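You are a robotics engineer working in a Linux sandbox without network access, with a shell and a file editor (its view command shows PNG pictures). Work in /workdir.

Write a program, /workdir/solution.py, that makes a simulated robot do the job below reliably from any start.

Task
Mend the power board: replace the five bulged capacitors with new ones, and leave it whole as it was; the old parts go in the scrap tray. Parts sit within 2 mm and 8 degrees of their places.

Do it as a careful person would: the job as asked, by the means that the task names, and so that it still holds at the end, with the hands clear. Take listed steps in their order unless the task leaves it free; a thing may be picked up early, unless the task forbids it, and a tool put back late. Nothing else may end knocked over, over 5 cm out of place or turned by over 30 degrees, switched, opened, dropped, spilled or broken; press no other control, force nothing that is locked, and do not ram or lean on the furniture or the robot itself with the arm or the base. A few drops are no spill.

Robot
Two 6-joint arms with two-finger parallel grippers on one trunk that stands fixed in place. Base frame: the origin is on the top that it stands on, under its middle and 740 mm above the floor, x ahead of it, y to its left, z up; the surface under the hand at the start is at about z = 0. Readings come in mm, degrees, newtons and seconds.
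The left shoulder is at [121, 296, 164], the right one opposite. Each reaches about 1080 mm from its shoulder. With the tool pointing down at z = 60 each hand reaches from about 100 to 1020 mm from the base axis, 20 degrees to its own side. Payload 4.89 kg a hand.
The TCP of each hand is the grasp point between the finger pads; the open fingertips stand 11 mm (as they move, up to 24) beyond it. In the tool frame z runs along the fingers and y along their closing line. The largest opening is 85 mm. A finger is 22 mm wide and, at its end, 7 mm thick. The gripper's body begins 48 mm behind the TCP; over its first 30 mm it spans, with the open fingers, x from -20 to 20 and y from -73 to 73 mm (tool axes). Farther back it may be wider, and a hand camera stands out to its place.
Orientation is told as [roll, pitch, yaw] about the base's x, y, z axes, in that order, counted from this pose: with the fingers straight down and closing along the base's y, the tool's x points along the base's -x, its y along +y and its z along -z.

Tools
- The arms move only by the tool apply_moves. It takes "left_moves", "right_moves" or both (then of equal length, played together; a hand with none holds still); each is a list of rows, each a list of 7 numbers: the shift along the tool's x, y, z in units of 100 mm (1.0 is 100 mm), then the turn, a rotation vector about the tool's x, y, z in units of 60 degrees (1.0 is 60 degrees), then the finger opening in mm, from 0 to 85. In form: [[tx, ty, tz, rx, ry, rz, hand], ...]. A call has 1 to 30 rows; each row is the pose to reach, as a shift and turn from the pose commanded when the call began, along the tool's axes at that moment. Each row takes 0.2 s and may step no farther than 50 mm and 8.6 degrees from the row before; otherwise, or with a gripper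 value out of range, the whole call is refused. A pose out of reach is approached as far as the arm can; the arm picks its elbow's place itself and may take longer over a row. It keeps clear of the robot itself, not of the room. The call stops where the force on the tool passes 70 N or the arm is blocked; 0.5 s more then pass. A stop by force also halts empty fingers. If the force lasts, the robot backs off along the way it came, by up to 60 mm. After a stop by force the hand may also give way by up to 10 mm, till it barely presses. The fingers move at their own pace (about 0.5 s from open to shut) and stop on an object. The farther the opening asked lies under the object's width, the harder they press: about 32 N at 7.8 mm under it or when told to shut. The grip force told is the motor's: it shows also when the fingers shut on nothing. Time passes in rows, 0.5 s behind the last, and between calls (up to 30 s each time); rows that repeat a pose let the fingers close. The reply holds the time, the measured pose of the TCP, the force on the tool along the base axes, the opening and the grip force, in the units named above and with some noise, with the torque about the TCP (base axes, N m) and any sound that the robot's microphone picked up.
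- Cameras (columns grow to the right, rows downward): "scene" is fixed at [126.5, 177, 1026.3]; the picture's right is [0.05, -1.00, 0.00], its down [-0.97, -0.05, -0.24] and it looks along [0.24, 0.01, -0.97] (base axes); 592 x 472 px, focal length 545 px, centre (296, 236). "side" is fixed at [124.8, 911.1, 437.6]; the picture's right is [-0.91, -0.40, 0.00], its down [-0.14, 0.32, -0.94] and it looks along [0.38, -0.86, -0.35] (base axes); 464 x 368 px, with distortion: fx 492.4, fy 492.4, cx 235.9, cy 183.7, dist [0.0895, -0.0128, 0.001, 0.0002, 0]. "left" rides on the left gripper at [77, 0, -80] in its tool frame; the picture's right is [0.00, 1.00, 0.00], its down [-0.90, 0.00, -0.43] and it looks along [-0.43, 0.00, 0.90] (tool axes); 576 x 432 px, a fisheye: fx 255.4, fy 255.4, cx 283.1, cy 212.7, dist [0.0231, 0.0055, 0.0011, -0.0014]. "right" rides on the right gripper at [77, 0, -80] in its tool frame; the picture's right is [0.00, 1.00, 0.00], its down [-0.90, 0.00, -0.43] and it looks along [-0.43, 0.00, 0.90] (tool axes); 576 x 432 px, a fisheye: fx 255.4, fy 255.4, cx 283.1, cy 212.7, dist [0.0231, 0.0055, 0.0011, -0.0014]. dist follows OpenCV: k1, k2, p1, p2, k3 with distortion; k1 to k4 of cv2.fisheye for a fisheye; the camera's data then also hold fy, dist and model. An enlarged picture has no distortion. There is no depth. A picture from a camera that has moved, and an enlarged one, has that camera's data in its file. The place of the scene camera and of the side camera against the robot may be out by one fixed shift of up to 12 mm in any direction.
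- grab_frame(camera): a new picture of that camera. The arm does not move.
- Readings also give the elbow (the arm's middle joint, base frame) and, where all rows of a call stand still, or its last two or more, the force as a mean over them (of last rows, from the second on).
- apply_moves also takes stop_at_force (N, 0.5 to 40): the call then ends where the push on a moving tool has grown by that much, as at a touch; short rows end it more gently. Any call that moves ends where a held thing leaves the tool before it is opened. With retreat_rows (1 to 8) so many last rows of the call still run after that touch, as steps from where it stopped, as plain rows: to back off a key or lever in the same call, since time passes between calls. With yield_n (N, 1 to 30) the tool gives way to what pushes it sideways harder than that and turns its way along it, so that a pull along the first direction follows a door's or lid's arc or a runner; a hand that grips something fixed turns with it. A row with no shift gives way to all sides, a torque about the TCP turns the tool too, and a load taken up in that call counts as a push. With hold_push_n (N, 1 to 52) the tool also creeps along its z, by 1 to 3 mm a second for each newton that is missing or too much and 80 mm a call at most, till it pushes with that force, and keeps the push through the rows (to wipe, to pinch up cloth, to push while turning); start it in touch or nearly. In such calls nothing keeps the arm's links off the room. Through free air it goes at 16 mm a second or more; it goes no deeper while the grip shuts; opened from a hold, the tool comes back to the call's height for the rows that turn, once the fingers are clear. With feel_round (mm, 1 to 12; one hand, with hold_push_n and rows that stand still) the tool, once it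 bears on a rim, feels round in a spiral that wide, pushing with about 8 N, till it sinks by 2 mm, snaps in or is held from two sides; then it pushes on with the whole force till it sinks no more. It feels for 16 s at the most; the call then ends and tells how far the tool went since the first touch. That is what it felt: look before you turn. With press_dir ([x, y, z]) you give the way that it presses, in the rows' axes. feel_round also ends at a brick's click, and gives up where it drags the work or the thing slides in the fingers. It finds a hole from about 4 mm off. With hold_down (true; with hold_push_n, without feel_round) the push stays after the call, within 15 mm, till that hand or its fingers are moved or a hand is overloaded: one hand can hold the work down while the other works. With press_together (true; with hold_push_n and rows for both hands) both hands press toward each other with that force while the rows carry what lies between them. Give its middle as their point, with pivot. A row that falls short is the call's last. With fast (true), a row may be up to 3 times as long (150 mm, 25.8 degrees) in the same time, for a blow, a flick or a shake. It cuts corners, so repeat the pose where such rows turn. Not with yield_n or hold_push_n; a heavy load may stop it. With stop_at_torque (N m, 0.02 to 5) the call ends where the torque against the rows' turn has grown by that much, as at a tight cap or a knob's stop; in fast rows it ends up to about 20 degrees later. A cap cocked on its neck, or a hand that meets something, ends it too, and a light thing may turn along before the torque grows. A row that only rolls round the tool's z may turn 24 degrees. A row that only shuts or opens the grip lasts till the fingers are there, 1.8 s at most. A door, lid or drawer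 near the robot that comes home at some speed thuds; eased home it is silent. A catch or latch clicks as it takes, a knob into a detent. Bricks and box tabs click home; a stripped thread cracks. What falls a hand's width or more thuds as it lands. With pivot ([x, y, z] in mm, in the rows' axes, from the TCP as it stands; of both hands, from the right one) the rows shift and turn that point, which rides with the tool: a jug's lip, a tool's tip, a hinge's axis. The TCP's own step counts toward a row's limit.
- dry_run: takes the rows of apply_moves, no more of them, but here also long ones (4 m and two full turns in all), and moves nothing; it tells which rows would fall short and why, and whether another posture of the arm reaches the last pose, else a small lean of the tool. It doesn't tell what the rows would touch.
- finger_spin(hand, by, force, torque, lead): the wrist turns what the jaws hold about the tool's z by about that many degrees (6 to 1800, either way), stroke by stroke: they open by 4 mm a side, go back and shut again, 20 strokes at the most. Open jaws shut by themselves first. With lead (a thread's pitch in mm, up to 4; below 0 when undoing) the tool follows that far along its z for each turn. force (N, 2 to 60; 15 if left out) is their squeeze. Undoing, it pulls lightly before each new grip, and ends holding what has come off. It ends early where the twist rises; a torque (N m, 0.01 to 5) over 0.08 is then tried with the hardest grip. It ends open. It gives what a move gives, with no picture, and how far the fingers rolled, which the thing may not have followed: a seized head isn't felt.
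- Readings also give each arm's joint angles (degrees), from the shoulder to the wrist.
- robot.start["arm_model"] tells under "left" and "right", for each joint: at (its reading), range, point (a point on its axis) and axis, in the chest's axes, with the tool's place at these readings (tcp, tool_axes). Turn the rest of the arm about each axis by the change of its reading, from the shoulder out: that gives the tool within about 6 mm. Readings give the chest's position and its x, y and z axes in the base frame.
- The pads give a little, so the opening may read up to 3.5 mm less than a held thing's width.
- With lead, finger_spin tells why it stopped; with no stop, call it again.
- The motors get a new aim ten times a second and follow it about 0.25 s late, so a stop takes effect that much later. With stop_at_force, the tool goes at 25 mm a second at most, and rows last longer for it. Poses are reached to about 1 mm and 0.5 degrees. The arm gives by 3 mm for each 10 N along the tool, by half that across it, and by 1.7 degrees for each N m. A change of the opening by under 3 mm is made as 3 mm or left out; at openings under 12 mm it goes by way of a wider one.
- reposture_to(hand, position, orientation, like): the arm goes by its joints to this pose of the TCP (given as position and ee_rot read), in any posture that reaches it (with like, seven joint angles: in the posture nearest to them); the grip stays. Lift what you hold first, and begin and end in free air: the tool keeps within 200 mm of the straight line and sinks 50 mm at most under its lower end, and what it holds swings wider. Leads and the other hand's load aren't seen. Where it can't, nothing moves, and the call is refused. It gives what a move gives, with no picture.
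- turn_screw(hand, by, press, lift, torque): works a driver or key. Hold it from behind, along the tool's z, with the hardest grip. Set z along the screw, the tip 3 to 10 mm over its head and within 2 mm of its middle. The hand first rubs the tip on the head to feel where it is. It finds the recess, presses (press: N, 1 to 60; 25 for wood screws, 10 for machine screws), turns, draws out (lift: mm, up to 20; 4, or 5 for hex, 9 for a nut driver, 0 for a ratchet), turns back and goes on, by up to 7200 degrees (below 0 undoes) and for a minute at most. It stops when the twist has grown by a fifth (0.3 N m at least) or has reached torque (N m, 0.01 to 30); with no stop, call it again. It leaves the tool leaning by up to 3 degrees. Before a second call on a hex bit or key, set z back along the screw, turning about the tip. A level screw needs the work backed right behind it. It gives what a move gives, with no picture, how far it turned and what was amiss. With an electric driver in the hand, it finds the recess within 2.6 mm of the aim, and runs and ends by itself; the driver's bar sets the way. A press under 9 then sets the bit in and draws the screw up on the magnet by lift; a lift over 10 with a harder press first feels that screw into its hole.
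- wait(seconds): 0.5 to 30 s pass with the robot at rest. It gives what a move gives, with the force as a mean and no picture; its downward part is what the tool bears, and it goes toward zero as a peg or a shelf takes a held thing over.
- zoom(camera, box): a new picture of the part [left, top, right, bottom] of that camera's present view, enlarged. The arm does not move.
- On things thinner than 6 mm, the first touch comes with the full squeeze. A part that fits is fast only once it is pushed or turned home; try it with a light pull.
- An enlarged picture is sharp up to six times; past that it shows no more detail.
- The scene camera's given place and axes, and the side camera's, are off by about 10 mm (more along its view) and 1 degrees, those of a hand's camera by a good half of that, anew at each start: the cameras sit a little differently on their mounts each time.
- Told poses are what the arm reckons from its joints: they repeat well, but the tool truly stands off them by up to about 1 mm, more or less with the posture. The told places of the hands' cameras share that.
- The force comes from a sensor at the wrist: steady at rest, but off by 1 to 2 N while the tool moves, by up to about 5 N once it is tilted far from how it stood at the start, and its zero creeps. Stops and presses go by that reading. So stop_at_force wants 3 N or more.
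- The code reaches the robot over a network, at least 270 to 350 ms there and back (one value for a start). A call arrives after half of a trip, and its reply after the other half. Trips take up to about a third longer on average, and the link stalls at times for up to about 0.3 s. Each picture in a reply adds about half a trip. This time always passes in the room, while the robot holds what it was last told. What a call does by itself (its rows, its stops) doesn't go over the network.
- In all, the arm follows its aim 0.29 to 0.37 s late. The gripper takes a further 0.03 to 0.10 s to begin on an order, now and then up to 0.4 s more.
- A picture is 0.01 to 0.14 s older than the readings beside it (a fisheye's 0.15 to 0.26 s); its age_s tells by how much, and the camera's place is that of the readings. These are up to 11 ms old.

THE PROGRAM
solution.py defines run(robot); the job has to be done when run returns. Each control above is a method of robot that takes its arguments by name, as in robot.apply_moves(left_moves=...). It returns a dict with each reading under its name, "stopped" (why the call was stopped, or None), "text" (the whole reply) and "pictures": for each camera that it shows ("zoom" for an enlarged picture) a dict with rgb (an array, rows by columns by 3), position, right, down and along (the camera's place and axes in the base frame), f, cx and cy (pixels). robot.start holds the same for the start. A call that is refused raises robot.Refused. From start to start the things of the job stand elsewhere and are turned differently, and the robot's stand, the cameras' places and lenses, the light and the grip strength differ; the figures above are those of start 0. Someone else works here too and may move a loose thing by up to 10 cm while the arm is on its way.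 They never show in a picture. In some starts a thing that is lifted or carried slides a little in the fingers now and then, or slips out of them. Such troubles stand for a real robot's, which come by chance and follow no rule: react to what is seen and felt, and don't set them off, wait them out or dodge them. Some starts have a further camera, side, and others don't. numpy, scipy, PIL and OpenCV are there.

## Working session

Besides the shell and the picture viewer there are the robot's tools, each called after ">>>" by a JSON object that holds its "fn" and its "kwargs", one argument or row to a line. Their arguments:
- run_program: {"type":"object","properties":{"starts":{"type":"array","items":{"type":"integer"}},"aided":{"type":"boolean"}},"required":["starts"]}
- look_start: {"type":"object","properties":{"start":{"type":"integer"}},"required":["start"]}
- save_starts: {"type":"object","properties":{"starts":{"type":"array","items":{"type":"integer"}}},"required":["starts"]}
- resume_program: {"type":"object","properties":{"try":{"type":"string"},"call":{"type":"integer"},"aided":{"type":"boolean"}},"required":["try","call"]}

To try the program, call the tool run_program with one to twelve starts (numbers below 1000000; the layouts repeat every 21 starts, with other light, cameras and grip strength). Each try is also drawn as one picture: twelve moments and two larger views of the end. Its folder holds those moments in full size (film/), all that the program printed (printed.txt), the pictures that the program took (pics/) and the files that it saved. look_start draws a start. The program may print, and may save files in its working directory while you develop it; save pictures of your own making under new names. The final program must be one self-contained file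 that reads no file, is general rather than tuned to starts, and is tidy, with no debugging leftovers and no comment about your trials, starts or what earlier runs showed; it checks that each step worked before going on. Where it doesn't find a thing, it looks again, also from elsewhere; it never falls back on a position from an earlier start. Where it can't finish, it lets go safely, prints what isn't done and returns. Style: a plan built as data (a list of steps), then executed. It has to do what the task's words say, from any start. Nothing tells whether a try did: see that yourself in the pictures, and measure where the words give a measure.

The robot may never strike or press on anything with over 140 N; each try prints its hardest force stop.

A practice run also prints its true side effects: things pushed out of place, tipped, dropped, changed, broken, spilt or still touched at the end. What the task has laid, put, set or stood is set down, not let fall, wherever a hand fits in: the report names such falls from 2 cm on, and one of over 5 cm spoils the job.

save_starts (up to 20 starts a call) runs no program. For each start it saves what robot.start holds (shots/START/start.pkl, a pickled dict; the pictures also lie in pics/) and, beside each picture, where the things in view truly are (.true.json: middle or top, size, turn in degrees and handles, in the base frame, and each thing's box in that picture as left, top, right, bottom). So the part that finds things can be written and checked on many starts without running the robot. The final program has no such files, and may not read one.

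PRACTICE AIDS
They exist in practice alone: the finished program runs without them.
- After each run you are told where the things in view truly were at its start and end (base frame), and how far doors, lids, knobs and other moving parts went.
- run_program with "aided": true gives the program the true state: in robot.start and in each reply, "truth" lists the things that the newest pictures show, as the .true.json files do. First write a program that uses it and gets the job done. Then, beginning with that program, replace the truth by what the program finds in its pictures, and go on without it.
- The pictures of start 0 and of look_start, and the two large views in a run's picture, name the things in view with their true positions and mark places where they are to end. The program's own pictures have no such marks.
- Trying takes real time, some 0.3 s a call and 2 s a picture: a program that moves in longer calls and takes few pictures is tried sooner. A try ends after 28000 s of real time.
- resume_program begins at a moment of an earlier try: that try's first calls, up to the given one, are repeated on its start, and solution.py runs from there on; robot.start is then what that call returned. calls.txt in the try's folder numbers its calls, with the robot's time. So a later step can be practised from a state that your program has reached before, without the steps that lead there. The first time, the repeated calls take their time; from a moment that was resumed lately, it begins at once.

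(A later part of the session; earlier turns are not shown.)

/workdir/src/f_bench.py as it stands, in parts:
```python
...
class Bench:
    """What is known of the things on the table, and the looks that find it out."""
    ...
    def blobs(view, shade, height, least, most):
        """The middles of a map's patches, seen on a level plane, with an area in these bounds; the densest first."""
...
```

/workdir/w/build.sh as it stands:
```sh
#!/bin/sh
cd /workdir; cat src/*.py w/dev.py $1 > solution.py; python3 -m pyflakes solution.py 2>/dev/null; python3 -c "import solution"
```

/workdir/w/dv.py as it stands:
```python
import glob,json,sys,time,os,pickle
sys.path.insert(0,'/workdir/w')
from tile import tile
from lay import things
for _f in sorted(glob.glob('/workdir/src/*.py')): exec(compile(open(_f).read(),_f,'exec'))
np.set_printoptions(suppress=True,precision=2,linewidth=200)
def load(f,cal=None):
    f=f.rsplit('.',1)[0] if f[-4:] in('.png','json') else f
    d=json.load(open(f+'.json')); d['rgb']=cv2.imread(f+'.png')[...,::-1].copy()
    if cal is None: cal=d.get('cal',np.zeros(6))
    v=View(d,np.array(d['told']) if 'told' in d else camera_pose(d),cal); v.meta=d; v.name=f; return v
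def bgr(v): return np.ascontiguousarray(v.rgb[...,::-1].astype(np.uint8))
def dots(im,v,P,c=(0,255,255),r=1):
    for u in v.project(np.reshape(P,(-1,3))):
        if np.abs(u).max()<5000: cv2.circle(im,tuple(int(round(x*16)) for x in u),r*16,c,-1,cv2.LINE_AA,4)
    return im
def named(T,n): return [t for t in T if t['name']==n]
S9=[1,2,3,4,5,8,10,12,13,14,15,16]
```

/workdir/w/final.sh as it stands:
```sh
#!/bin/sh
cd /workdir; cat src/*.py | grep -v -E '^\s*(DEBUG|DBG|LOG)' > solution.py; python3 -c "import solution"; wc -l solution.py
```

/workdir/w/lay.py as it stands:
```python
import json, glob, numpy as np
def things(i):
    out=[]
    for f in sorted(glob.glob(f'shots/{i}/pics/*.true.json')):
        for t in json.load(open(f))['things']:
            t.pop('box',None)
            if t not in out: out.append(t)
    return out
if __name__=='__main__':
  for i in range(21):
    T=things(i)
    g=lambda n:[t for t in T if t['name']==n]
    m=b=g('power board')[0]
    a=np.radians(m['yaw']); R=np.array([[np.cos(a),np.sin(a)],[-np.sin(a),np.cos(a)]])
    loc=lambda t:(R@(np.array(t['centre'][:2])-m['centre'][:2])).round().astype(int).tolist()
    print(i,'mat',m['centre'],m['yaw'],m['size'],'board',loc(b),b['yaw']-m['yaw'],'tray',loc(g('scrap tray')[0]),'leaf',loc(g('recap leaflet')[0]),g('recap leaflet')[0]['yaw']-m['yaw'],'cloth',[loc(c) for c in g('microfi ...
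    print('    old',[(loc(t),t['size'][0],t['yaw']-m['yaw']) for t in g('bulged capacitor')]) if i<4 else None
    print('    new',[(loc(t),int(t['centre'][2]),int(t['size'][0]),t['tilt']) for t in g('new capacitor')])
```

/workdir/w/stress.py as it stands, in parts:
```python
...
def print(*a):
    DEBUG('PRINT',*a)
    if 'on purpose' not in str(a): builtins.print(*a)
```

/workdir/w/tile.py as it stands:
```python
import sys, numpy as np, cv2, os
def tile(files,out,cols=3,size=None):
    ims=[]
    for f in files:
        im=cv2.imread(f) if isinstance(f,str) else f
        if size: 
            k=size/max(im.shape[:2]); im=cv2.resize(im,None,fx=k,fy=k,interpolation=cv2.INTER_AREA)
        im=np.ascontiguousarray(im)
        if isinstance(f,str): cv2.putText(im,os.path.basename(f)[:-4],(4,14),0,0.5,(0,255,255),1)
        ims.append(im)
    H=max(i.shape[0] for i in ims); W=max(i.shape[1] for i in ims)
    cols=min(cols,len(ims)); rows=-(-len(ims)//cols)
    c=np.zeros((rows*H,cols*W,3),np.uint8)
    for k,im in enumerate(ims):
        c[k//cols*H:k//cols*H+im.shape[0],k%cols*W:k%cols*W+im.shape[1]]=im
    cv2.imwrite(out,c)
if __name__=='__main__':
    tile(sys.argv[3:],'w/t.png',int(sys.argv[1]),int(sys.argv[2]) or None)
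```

```bash
cd /workdir && sh w/final.sh; for s in 25 36; do echo == $s; grep -n -m3 -B12 "no part can be gripped" runs/041_start$s/log.txt | head -30 | cut -c1-220; done; echo == 26; grep -n -E "DROP|spots|found|PRINT" runs/041_start26/log.txt | cut -c1-240 | head -60; cat w/show.py w/rv.py
```

```text
1663 solution.py
== 25
18-[  119 c67 p21] found <new small [298.7 384.8  14.3] tilt 91.2 hd 99 sc 0.90> <new small [281.1 443.8  11.4] tilt 92.2 hd 56 sc 0.87> [(0.9, 's'), (0.87, 's')]
19-[  119 c67 p21] STEP put the old C5 in the tray
20-[  119 c68 p21] take <old small [262.6   1.9  33.3] tilt 0.0 hd -28 sc 0.00> cost 2.83 opening 34.00 slant 34.99 lean 35.00 roll -0.00 refused 0
21-[  128 c70 p22] confirm <old small [262.8   1.9  33.3] tilt 0.4 hd 30 sc 0.90> [ 0.23 -0.07  0.01] 0.37 1.00
22-[  132 c72 p22] grip 21.60 22.00 23.70 [-0.4, -0.2, 0.7]
23-[  132 c73 p22]    heard: pop
24-[  135 c73 p22] draw False -0.60
25-[  137 c75 p22] DROP <old small [315.7 -73.4  76.8] tilt 29.9 hd -3 sc 0.90>
26-[  145 c77 p22] PRINT put the old C5 in the tray: dropped on purpose
27-[  145 c77 p22] STEP put the old C5 in the tray
28-[  148 c80 p23] spots [[266. -50.  15.] [342.  -8.  15.] [305. 135.  15.] [350.  87.  15.] [355. 145.  15.]]
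29-[  160 c89 p26] found <old small [265.7 -49.2  14.7] tilt 90.0 hd 148 sc 0.71> [(0.71, 's')]
30:[  160 c89 p26] PRINT put the old C5 in the tray: no part can be gripped where it lies
--
35-[  199 c108 p32] walls 684.00 -524.00
36-[  199 c108 p32] leaflet [562.5   53.89   0.3 ] -90.86 0.92
37-[  210 c112 p34] holders [[-176.81   55.64    1.  ] [-251.29   70.55    1.  ] [-176.72  -23.62    1.  ] [-251.18  -58.75    1.  ] [-251.14    5.94    1.  ]]
38-[  215 c115 p35] spots [[399.  17.  15.] [151. 235.  15.] [339. 306.  15.]]
39-[  226 c124 p38] found <new large [399.5  17.2  18.8] tilt 90.4 hd 96 sc 0.88> [(0.88, 'l')]
40-[  241 c133 p41] found <new large [151.5 238.9  25.5] tilt 7.0 hd 84 sc 0.78> [(0.78, 'l')]
41-[  254 c142 p44] found <new small [338.9 296.7  15.2] tilt 90.5 hd -149 sc 0.79> [(0.79, 's')]
42-[  260 c145 p45] spots [[298. 385.  15.] [275. 447.  15.]]
43-[  274 c154 p48] found <new small [298.5 384.6  14.3] tilt 90.7 hd 98 sc 0.88> <new small [280.8 443.7  11.1] tilt 90.5 hd 56 sc 0.87> [(0.88, 's'), (0.87, 's')]
44-[  274 c154 p48] STEP put the old C5 in the tray
45-[  282 c157 p49] spots [[266. -50.  15.] [307. 136.  15.] [349. -13.  15.] [331.   8.  15.] [354.  90.  15.] [356. 174.  15.] [353. 141.  15.]]
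46-[  293 c166 p52] found <old small [265.7 -49.5  14.5] tilt 90.1 hd 148 sc 0.71> [(0.71, 's')]
47:[  293 c166 p52] PRINT put the old C5 in the tray: no part can be gripped where it lies
48-[  298 c167 p52] STEP put the old C5 in the tray
49-[  301 c170 p53] spots [[266. -51.  15.] [307. 134.  15.] [342. -18.  15.] [354. 144.  15.] [349.  82.  15.] [328.   6.  15.] [361. 182.  15.]]
50-[  313 c179 p56] found <old small [265.5 -49.6  14.6] tilt 90.0 hd 149 sc 0.71> [(0.71, 's')]
== 36
53-[  279 c150 p41] STEP put the old C3 in the tray
54-[  279 c151 p41] take <old small [340.   48.   32.9] tilt 0.0 hd -132 sc 0.00> cost 3.29 opening 34.00 slant 35.02 lean 35.00 roll -0.00 refused 0
55-[  288 c153 p42] confirm <old small [340.   48.4  32.7] tilt 0.5 hd 62 sc 0.81> [ 0.06  0.33 -0.25] 0.52 0.83
56-[  293 c155 p42] grip 21.80 22.00 35.90 [-1.4, 1.0, 1.6]
57-[  293 c156 p42]    heard: pop
58-[  296 c156 p42] draw False -0.40
59-[  297 c158 p42] DROP <old small [340.2  48.9 112.8] tilt 0.5 hd 85 sc 0.81>
60-[  302 c160 p42] PRINT put the old C3 in the tray: dropped on purpose
61-[  302 c160 p42] STEP put the old C3 in the tray
62-[  306 c163 p43] spots [[ 321.   13.   15.] [ 239. -113.   15.] [ 307.  120.   15.] [ 271. -175.   15.] [ 249.   82.   15.] [ 349.  -17.   15.] [ 315.   56.   15.]]
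63-[  317 c172 p46] found <old small [325.5  21.6  28.5] tilt 89.5 hd -143 sc 0.79> [(0.79, 's')]
64-[  330 c181 p49] found <old small [ 239.8 -111.3   18.2] tilt 89.7 hd -60 sc 0.81> <old small [ 271.6 -168.2   18.7] tilt 90.2 hd 29 sc 0.63> [(0.81, 's'), (0.63, 's')]
65:[  330 c181 p49] PRINT put the old C3 in the tray: no part can be gripped where it lies
--
72-[  378 c203 p57] holders [[-175.93   54.44    1.  ] [-250.22  -60.11    1.  ] [-175.79  -24.95    1.  ] [-250.46   69.24    1.  ] [-250.29    4.7     0.87] [-317.53 -127.84    0.55]]
73-[  383 c206 p58] spots [[419. 350.  15.] [288. 325.  15.] [465. 139.  15.]]
74-[  397 c215 p61] found <new small [422.1 359.8  14.1] tilt 91.8 hd 77 sc 0.97> [(0.97, 's'), (0.44, 's'), (0.4, 's')]
75-[  412 c224 p64] found <new small [287.7 320.3  21.5] tilt 89.0 hd 3 sc 0.94> [(0.94, 's')]
76-[  425 c233 p67] found <new large [463.9 145.2  22.6] tilt 55.3 hd -8 sc 0.89> [(0.89, 'l')]
77-[  432 c236 p68] spots [[355. 392.  15.] [187. 433.  15.]]
78-[  444 c245 p71] found <new large [355.3 390.8  17.5] tilt 90.7 hd 95 sc 0.91> [(0.91, 'l')]
79-[  459 c254 p74] found <new small [187.3 434.1   9.4] tilt 90.5 hd 172 sc 0.88> [(0.88, 's')]
80-[  459 c254 p74] STEP put the old C3 in the tray
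81-[  465 c257 p75] spots [[ 321.   13.   15.] [ 240. -113.   15.] [ 272. -175.   15.] [ 305.  119.   15.] [ 352.  -15.   15.] [ 246.   79.   15.] [ 282.  164.   15.]]
82-[  476 c266 p78] found <old small [325.2  21.5  28.3] tilt 89.5 hd -143 sc 0.76> [(0.76, 's')]
83-[  489 c275 p81] found <old small [ 239.7 -111.4   18.1] tilt 89.6 hd -59 sc 0.80> <old small [ 271.9 -168.1   18.5] tilt 90.2 hd 29 sc 0.64> [(0.8, 's'), (0.64, 's')]
84:[  489 c275 p81] PRINT put the old C3 in the tray: no part can be gripped where it lies
85-[  489 c275 p81] STEP put the old C3 in the tray
86-[  496 c278 p82] spots [[ 317.   10.   15.] [ 240. -113.   15.] [ 272. -174.   15.] [ 309.  135.   15.] [ 348.  -16.   15.] [ 304.  104.   15.] [ 251.   83.   15.]]
87-[  508 c287 p85] found <old small [325.3  21.7  28. ] tilt 90.3 hd -143 sc 0.81> [(0.81, 's')]
== 26
13:[   58 c28 p8] spots [[251. 226.  15.] [267. 346.  15.] [511. 306.  15.] [471. 257.  15.]]
14:[   70 c37 p11] found <new large [249.2 221.1  18. ] tilt 89.0 hd -111 sc 0.94> [(0.94, 'l')]
15:[   82 c46 p14] found <new small [266.1 344.5  21.4] tilt 49.1 hd 4 sc 0.93> [(0.93, 's')]
16:[   95 c55 p17] found <new small [510.5 309.3   9.7] tilt 90.3 hd 21 sc 0.87> [(0.87, 's'), (0.38, 's'), (0.19, 's')]
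17:[  110 c64 p20] found <new small [510.7 309.2   9.9] tilt 91.4 hd 22 sc 0.88> <new large [464.  246.5  18. ] tilt 90.0 hd -16 sc 0.95> [(0.88, 's'), (0.95, 'l')]
18:[  118 c67 p21] spots [[241. 430.  15.]]
19:[  129 c76 p24] found <new small [235.3 433.8   9.5] tilt 91.2 hd 67 sc 0.86> [(0.86, 's')]
28:[  152 c87 p26] DROP <old small [ 343.2 -197.5   93.1] tilt 42.8 hd -80 sc 0.92>
29:[  159 c89 p26] PRINT put the old C5 in the tray: dropped on purpose
31:[  163 c92 p27] spots []
32:[  167 c95 p28] spots []
33:[  171 c98 p29] spots []
34:[  177 c101 p30] spots []
35:[  182 c104 p31] spots []
36:[  188 c107 p32] spots []
45:[  213 c118 p34] DROP <old small [301.  -98.8  41.1] tilt 90.2 hd -30 sc 0.85>
46:[  222 c120 p34] PRINT put the old C4 in the tray: dropped on purpose
48:[  228 c124 p35] spots [[319. -90.  15.]]
49:[  239 c133 p38] found <old small [318.7 -87.7  18.6] tilt 90.3 hd -19 sc 0.80> [(0.8, 's')]
50:[  245 c136 p39] spots []
51:[  249 c139 p40] spots []
52:[  255 c142 p41] spots []
53:[  260 c145 p42] spots []
54:[  265 c148 p43] spots []
61:[  280 c156 p44] DROP <old small [ 406.4 -114.    98.7] tilt 31.4 hd -26 sc 0.89>
62:[  288 c158 p44] PRINT put the old C3 in the tray: dropped on purpose
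64:[  291 c161 p45] spots [[ 422. -116.   15.] [ 319.  -89.   15.]]
65:[  303 c170 p48] found <old small [ 417.5 -113.4   18.9] tilt 90.2 hd -25 sc 0.90> [(0.9, 's')]
66:[  316 c179 p51] found <old small [318.7 -87.9  18.5] tilt 90.0 hd -19 sc 0.82> [(0.82, 's')]
67:[  323 c182 p52] spots []
68:[  327 c185 p53] spots []
69:[  333 c188 p54] spots []
70:[  338 c191 p55] spots []
71:[  343 c194 p56] spots []
88:[  404 c220 p60] DROP <old large [364.5  63.3  99.6] tilt 10.0 hd 115 sc 0.91>
89:[  409 c222 p60] PRINT put the old C1 in the tray: dropped on purpose
91:[  414 c225 p61] spots [[ 364. -165.   15.] [ 421. -113.   15.] [ 318.  -89.   15.] [ 363.   31.   15.]]
92:[  424 c234 p64] found <old large [ 362.9 -159.    22.9] tilt 90.2 hd 120 sc 0.89> <old small [ 417.7 -113.6   19.2] tilt 89.3 hd -26 sc 0.74> [(0.89, 'l'), (0.74, 's')]
93:[  440 c243 p67] found <old small [318.7 -87.8  18.3] tilt 90.0 hd -19 sc 0.80> [(0.8, 's'), (0.23, 's')]
94:[  454 c252 p70] found <old large [351.5  36.9  32.6] tilt 90.1 hd -125 sc 0.86> [(0.86, 'l')]
95:[  462 c255 p71] spots []
96:[  466 c258 p72] spots []
97:[  472 c261 p73] spots []
98:[  477 c264 p74] spots []
99:[  483 c267 p75] spots []
109:[  527 c287 p79] spots [[ 364. -165.   15.] [ 420. -113.   15.] [ 319.  -89.   15.] [ 296. -155.   15.] [ 308. -175.   15.]]
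110:[  537 c296 p82] found <old large [ 362.9 -159.1   22.6] tilt 90.2 hd 120 sc 0.89> <old large [ 303.2 -159.7   22.7] tilt 90.2 hd -150 sc 0.74> <old small [ 417.7 -113.5   18.9] tilt 89.4 hd -26 sc 0.74> [(0.89, 'l'), (0.74, 'l'), (0.74
111:[  552 c305 p85] found <old small [318.8 -87.5  18.3] tilt 89.9 hd -19 sc 0.80> [(0.8, 's'), (0.14, 's'), (0.08, 's')]
112:[  562 c308 p86] spots []
113:[  566 c311 p87] spots []
114:[  572 c314 p88] spots []
115:[  577 c317 p89] spots []
116:[  582 c320 p90] spots []
146:[  695 c370 p99] DROP <new large [441.1 249.9  49. ] tilt 89.9 hd -15 sc 0.84>
147:[  701 c372 p99] PRINT fit a new C2: dropped on purpose
149:[  706 c376 p100] spots [[465. 258.  15.] [451. 238.  15.]]
150:[  720 c385 p103] found <new small [511.1 308.9  10.3] tilt 91.6 hd 22 sc 0.77> <new large [456.6 247.2  18.2] tilt 90.2 hd -17 sc 0.91> [(0.77, 's'), (0.91, 'l')]
166:[  774 c409 p107] PRINT fit a new C2: the part slipped out of the fingers
174:[  826 c434 p116] spots [[326. 338.  15.] [264. 344.  15.] [509. 308.  15.]]
175:[  838 c443 p119] found <new large [326.3 330.2  28.7] tilt 149.6 hd 0 sc 1.02> <new small [266.2 342.5  20.7] tilt 53.5 hd 0 sc 0.92> [(1.02, 'l'), (0.92, 's')]
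# usage: show.py RUN COLS SIZE n n n   : tiles pictures with the prior (red) and the refit (yellow)
from dv import *
SZ={'large':LARGE,'small':SMALL}
def get(run,n): return load(glob.glob(f'/workdir/runs/{run}/d{int(n):03d}_*.png')[0])
def prior(v):
    p=v.meta.get('part'); return p and Part(SZ[p[0]],p[1],np.array(p[2]))
if __name__=='__main__':
    run=sys.argv[1]; ims=[]
    for n in sys.argv[4:]:
        if ':' in n: run,n=n.split(':')
        v=get(run,n); im=bgr(v); p=prior(v)
        if p: dots(im,v,carry(p.at,edges(p,v,12)[0]),(0,0,255))
        cv2.putText(im,run[4:]+' '+os.path.basename(v.name),(5,20),0,.7,(0,255,255),2); ims.append(im)
    tile(ims,'/workdir/w/t.png',int(sys.argv[2]),int(sys.argv[3]))
import sys,json,cv2,glob,time,builtins,numpy as np
sys.path.insert(0,'/workdir')
import solution as S
from solution import *
S.DEBUG=lambda *a:None
print=builtins.print
def V(run,n,cal=np.zeros(6)):
    f=glob.glob(f'/workdir/runs/{run}/pics/{int(n):03d}_*.png')[0]
    p=json.load(open(f[:-3]+'json')); p['rgb']=cv2.imread(f)[...,::-1]
    return View(p,camera_pose(p),cal)
def nums(run,kind): return sorted(int(f.split('/')[-1].split('_')[0]) for f in glob.glob(f'/workdir/runs/{run}/pics/*_{kind}.png'))
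def calib(run):
    v=V(run,nums(run,'right')[1]); b,_=locate(v,BOARD_LOOK,pose(v.position*(1,1,0)),400)
    return S._adj([V(run,n) for n in nums(run,'zoom')[:4]],b)
def target(views):
    A=0;b=0
    for v in views:
        d=unit(v.at[:3,:3]@np.append((np.array(v.rgb.shape[1::-1])/2-v.middle)/v.focal,1)); M=np.eye(3)-np.outer(d,d); A=A+M; b=b+M@v.position
    return np.linalg.solve(A,b)
```

```bash
cd /workdir && sh w/build.sh && cat w/dv.py && cd w && python3 show.py 041_start25 3 520 24 25 26 041_start36:44 45 46 041_start26:27 30 32; cat ../runs/041_start26/d030*.json | python3 -c "import json,sys; d=json.load(sys.stdin); print(d['position']); [print(t) for t in d['truth'] if 'old' in str(t) or 'tray' in str(t)]"
```

```text
import glob,json,sys,time,os,pickle
sys.path.insert(0,'/workdir/w')
from tile import tile
from lay import things
for _f in sorted(glob.glob('/workdir/src/*.py')): exec(compile(open(_f).read(),_f,'exec'))
np.set_printoptions(suppress=True,precision=2,linewidth=200)
def load(f,cal=None):
    f=f.rsplit('.',1)[0] if f[-4:] in('.png','json') else f
    d=json.load(open(f+'.json')); d['rgb']=cv2.imread(f+'.png')[...,::-1].copy()
    if cal is None: cal=d.get('cal',np.zeros(6))
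    v=View(d,np.array(d['told']) if 'told' in d else camera_pose(d),cal); v.meta=d; v.name=f; return v
def bgr(v): return np.ascontiguousarray(v.rgb[...,::-1].astype(np.uint8))
def dots(im,v,P,c=(0,255,255),r=1):
    for u in v.project(np.reshape(P,(-1,3))):
        if np.abs(u).max()<5000: cv2.circle(im,tuple(int(round(x*16)) for x in u),r*16,c,-1,cv2.LINE_AA,4)
    return im
def named(T,n): return [t for t in T if t['name']==n]
S9=[1,2,3,4,5,8,10,12,13,14,15,16]
[315.4, -210.9, 447.3]
{'name': 'scrap tray', 'centre': [350.0, -136.0, 17.0], 'size': [140.0, 190.0, 25.0], 'yaw': -90.0, 'tilt': 0, 'foot_top_z': [4.0, 29.0]}
```

View /workdir/w/t.png

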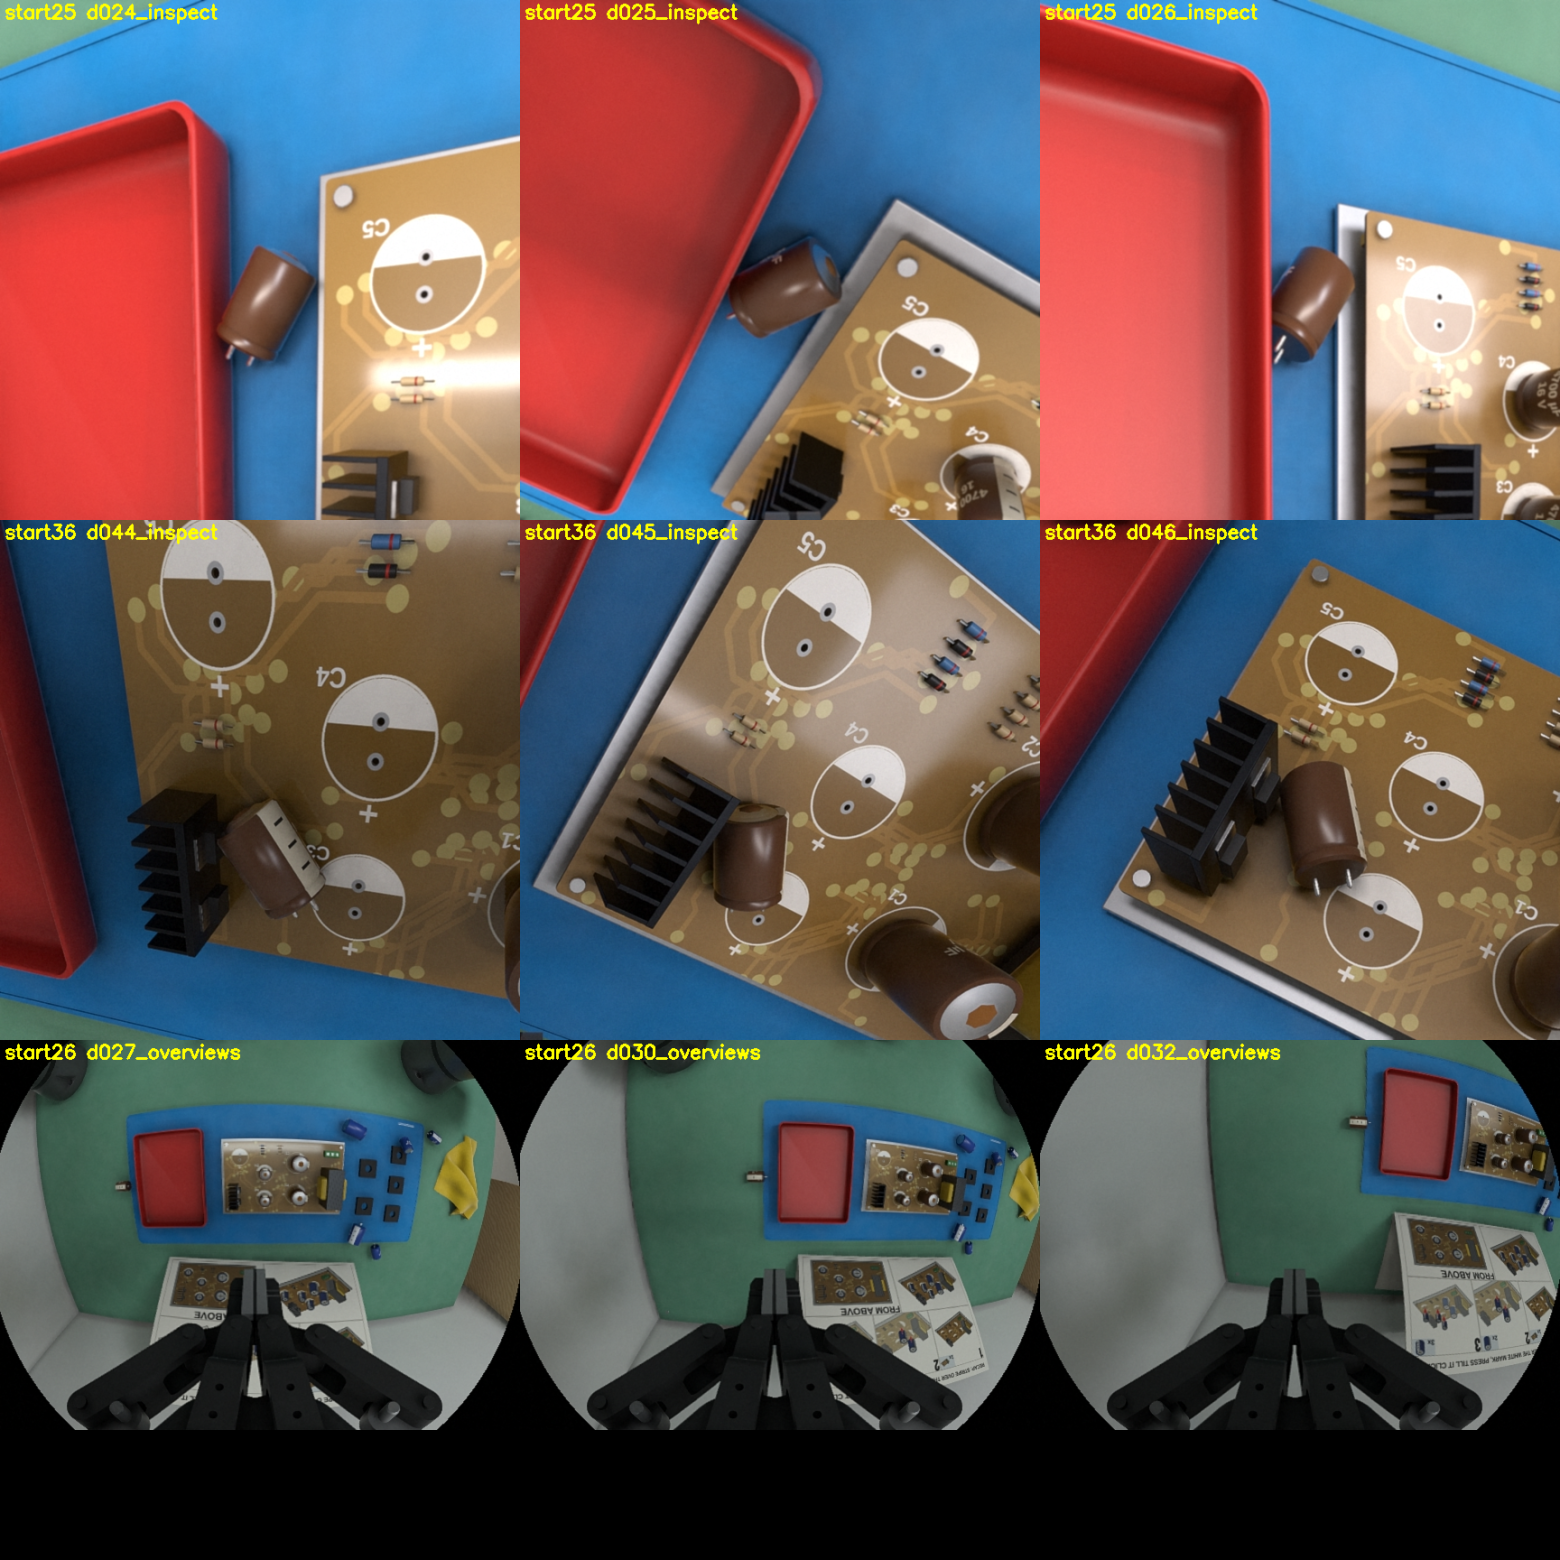

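```bash
cd /workdir && grep -n -A6 "DROP <new" runs/041_start23/log.txt | cut -c1-200 | head -40; cat > w/t_white.py <<'E'
from dv import *
ims=[]
b=json.load(open('/workdir/runs/041_start26/bench.json'))
for n in (27,29,30,32):
    v=load(glob.glob(f'/workdir/runs/041_start26/d{n:03d}_*.png')[0])
    c=v.colours
    other=np.clip(1-c['ground']-c['red']-c['yellow'],0,1)
    for name,m in (('old',c['old']),('white',np.minimum(c['old']+c['white'],1)),('other',ndimage.grey_opening(other,5))):
        print(n,name,np.round(Bench.blobs(v,m,15,120,6000))[:,:2].tolist() if Bench.blobs(v,m,15,120,6000) else [])
        ims.append(cv2.cvtColor((m*255).astype(np.uint8),cv2.COLOR_GRAY2BGR))
tile(ims,'/workdir/w/t.png',3,520)
E
cd w && python3 t_white.py
```

```text
136:[  623 c342 p87] DROP <new large [307.9 143.  109.7] tilt 0.2 hd 84 sc 0.95>
137-[  628 c344 p87] PRINT fit a new C1: dropped on purpose
138-[  628 c344 p87] STEP fit a new C1
139-[  631 c347 p88] spots []
140-[  635 c350 p89] spots []
141-[  639 c353 p90] spots []
142-[  643 c356 p91] spots []
27 old []
27 white [[616.0, -48.0], [339.0, 48.0], [386.0, 116.0], [388.0, 48.0], [566.0, -40.0], [355.0, -252.0], [469.0, 243.0], [616.0, -101.0], [603.0, 169.0], [575.0, -91.0], [613.0, 94.0], [550.0, -119.0], [615.0, 134.0], [608.0, 197.0]]
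27 other [[468.0, 248.0], [251.0, 226.0], [281.0, 336.0], [355.0, -247.0], [511.0, 307.0], [418.0, 329.0], [325.0, 257.0], [404.0, 257.0], [355.0, 329.0], [81.0, 353.0]]
29 old [[386.0, 106.0]]
29 white [[-82.0, -130.0], [330.0, 108.0], [342.0, 44.0], [470.0, 238.0], [302.0, 0.0], [238.0, 438.0]]
29 other [[251.0, 223.0], [466.0, 246.0], [280.0, 337.0], [-22.0, 468.0], [79.0, 481.0], [237.0, 433.0], [93.0, 389.0], [413.0, 331.0], [322.0, 258.0], [352.0, 332.0], [402.0, 258.0]]
30 old [[388.0, 112.0]]
30 white [[594.0, -212.0], [335.0, 1.0], [616.0, -6.0], [566.0, -23.0], [339.0, 58.0], [389.0, 59.0], [616.0, -58.0], [388.0, 112.0], [354.0, -250.0], [575.0, -69.0], [551.0, -108.0]]
30 other [[93.0, -395.0], [356.0, -248.0], [83.0, -482.0]]
32 old []
32 white [[329.0, -13.0], [607.0, 12.0], [564.0, -15.0], [356.0, -248.0], [686.0, -345.0], [607.0, -39.0], [687.0, -375.0], [571.0, -59.0]]
32 other [[690.0, -356.0], [358.0, -248.0], [151.0, 18.0]]
```

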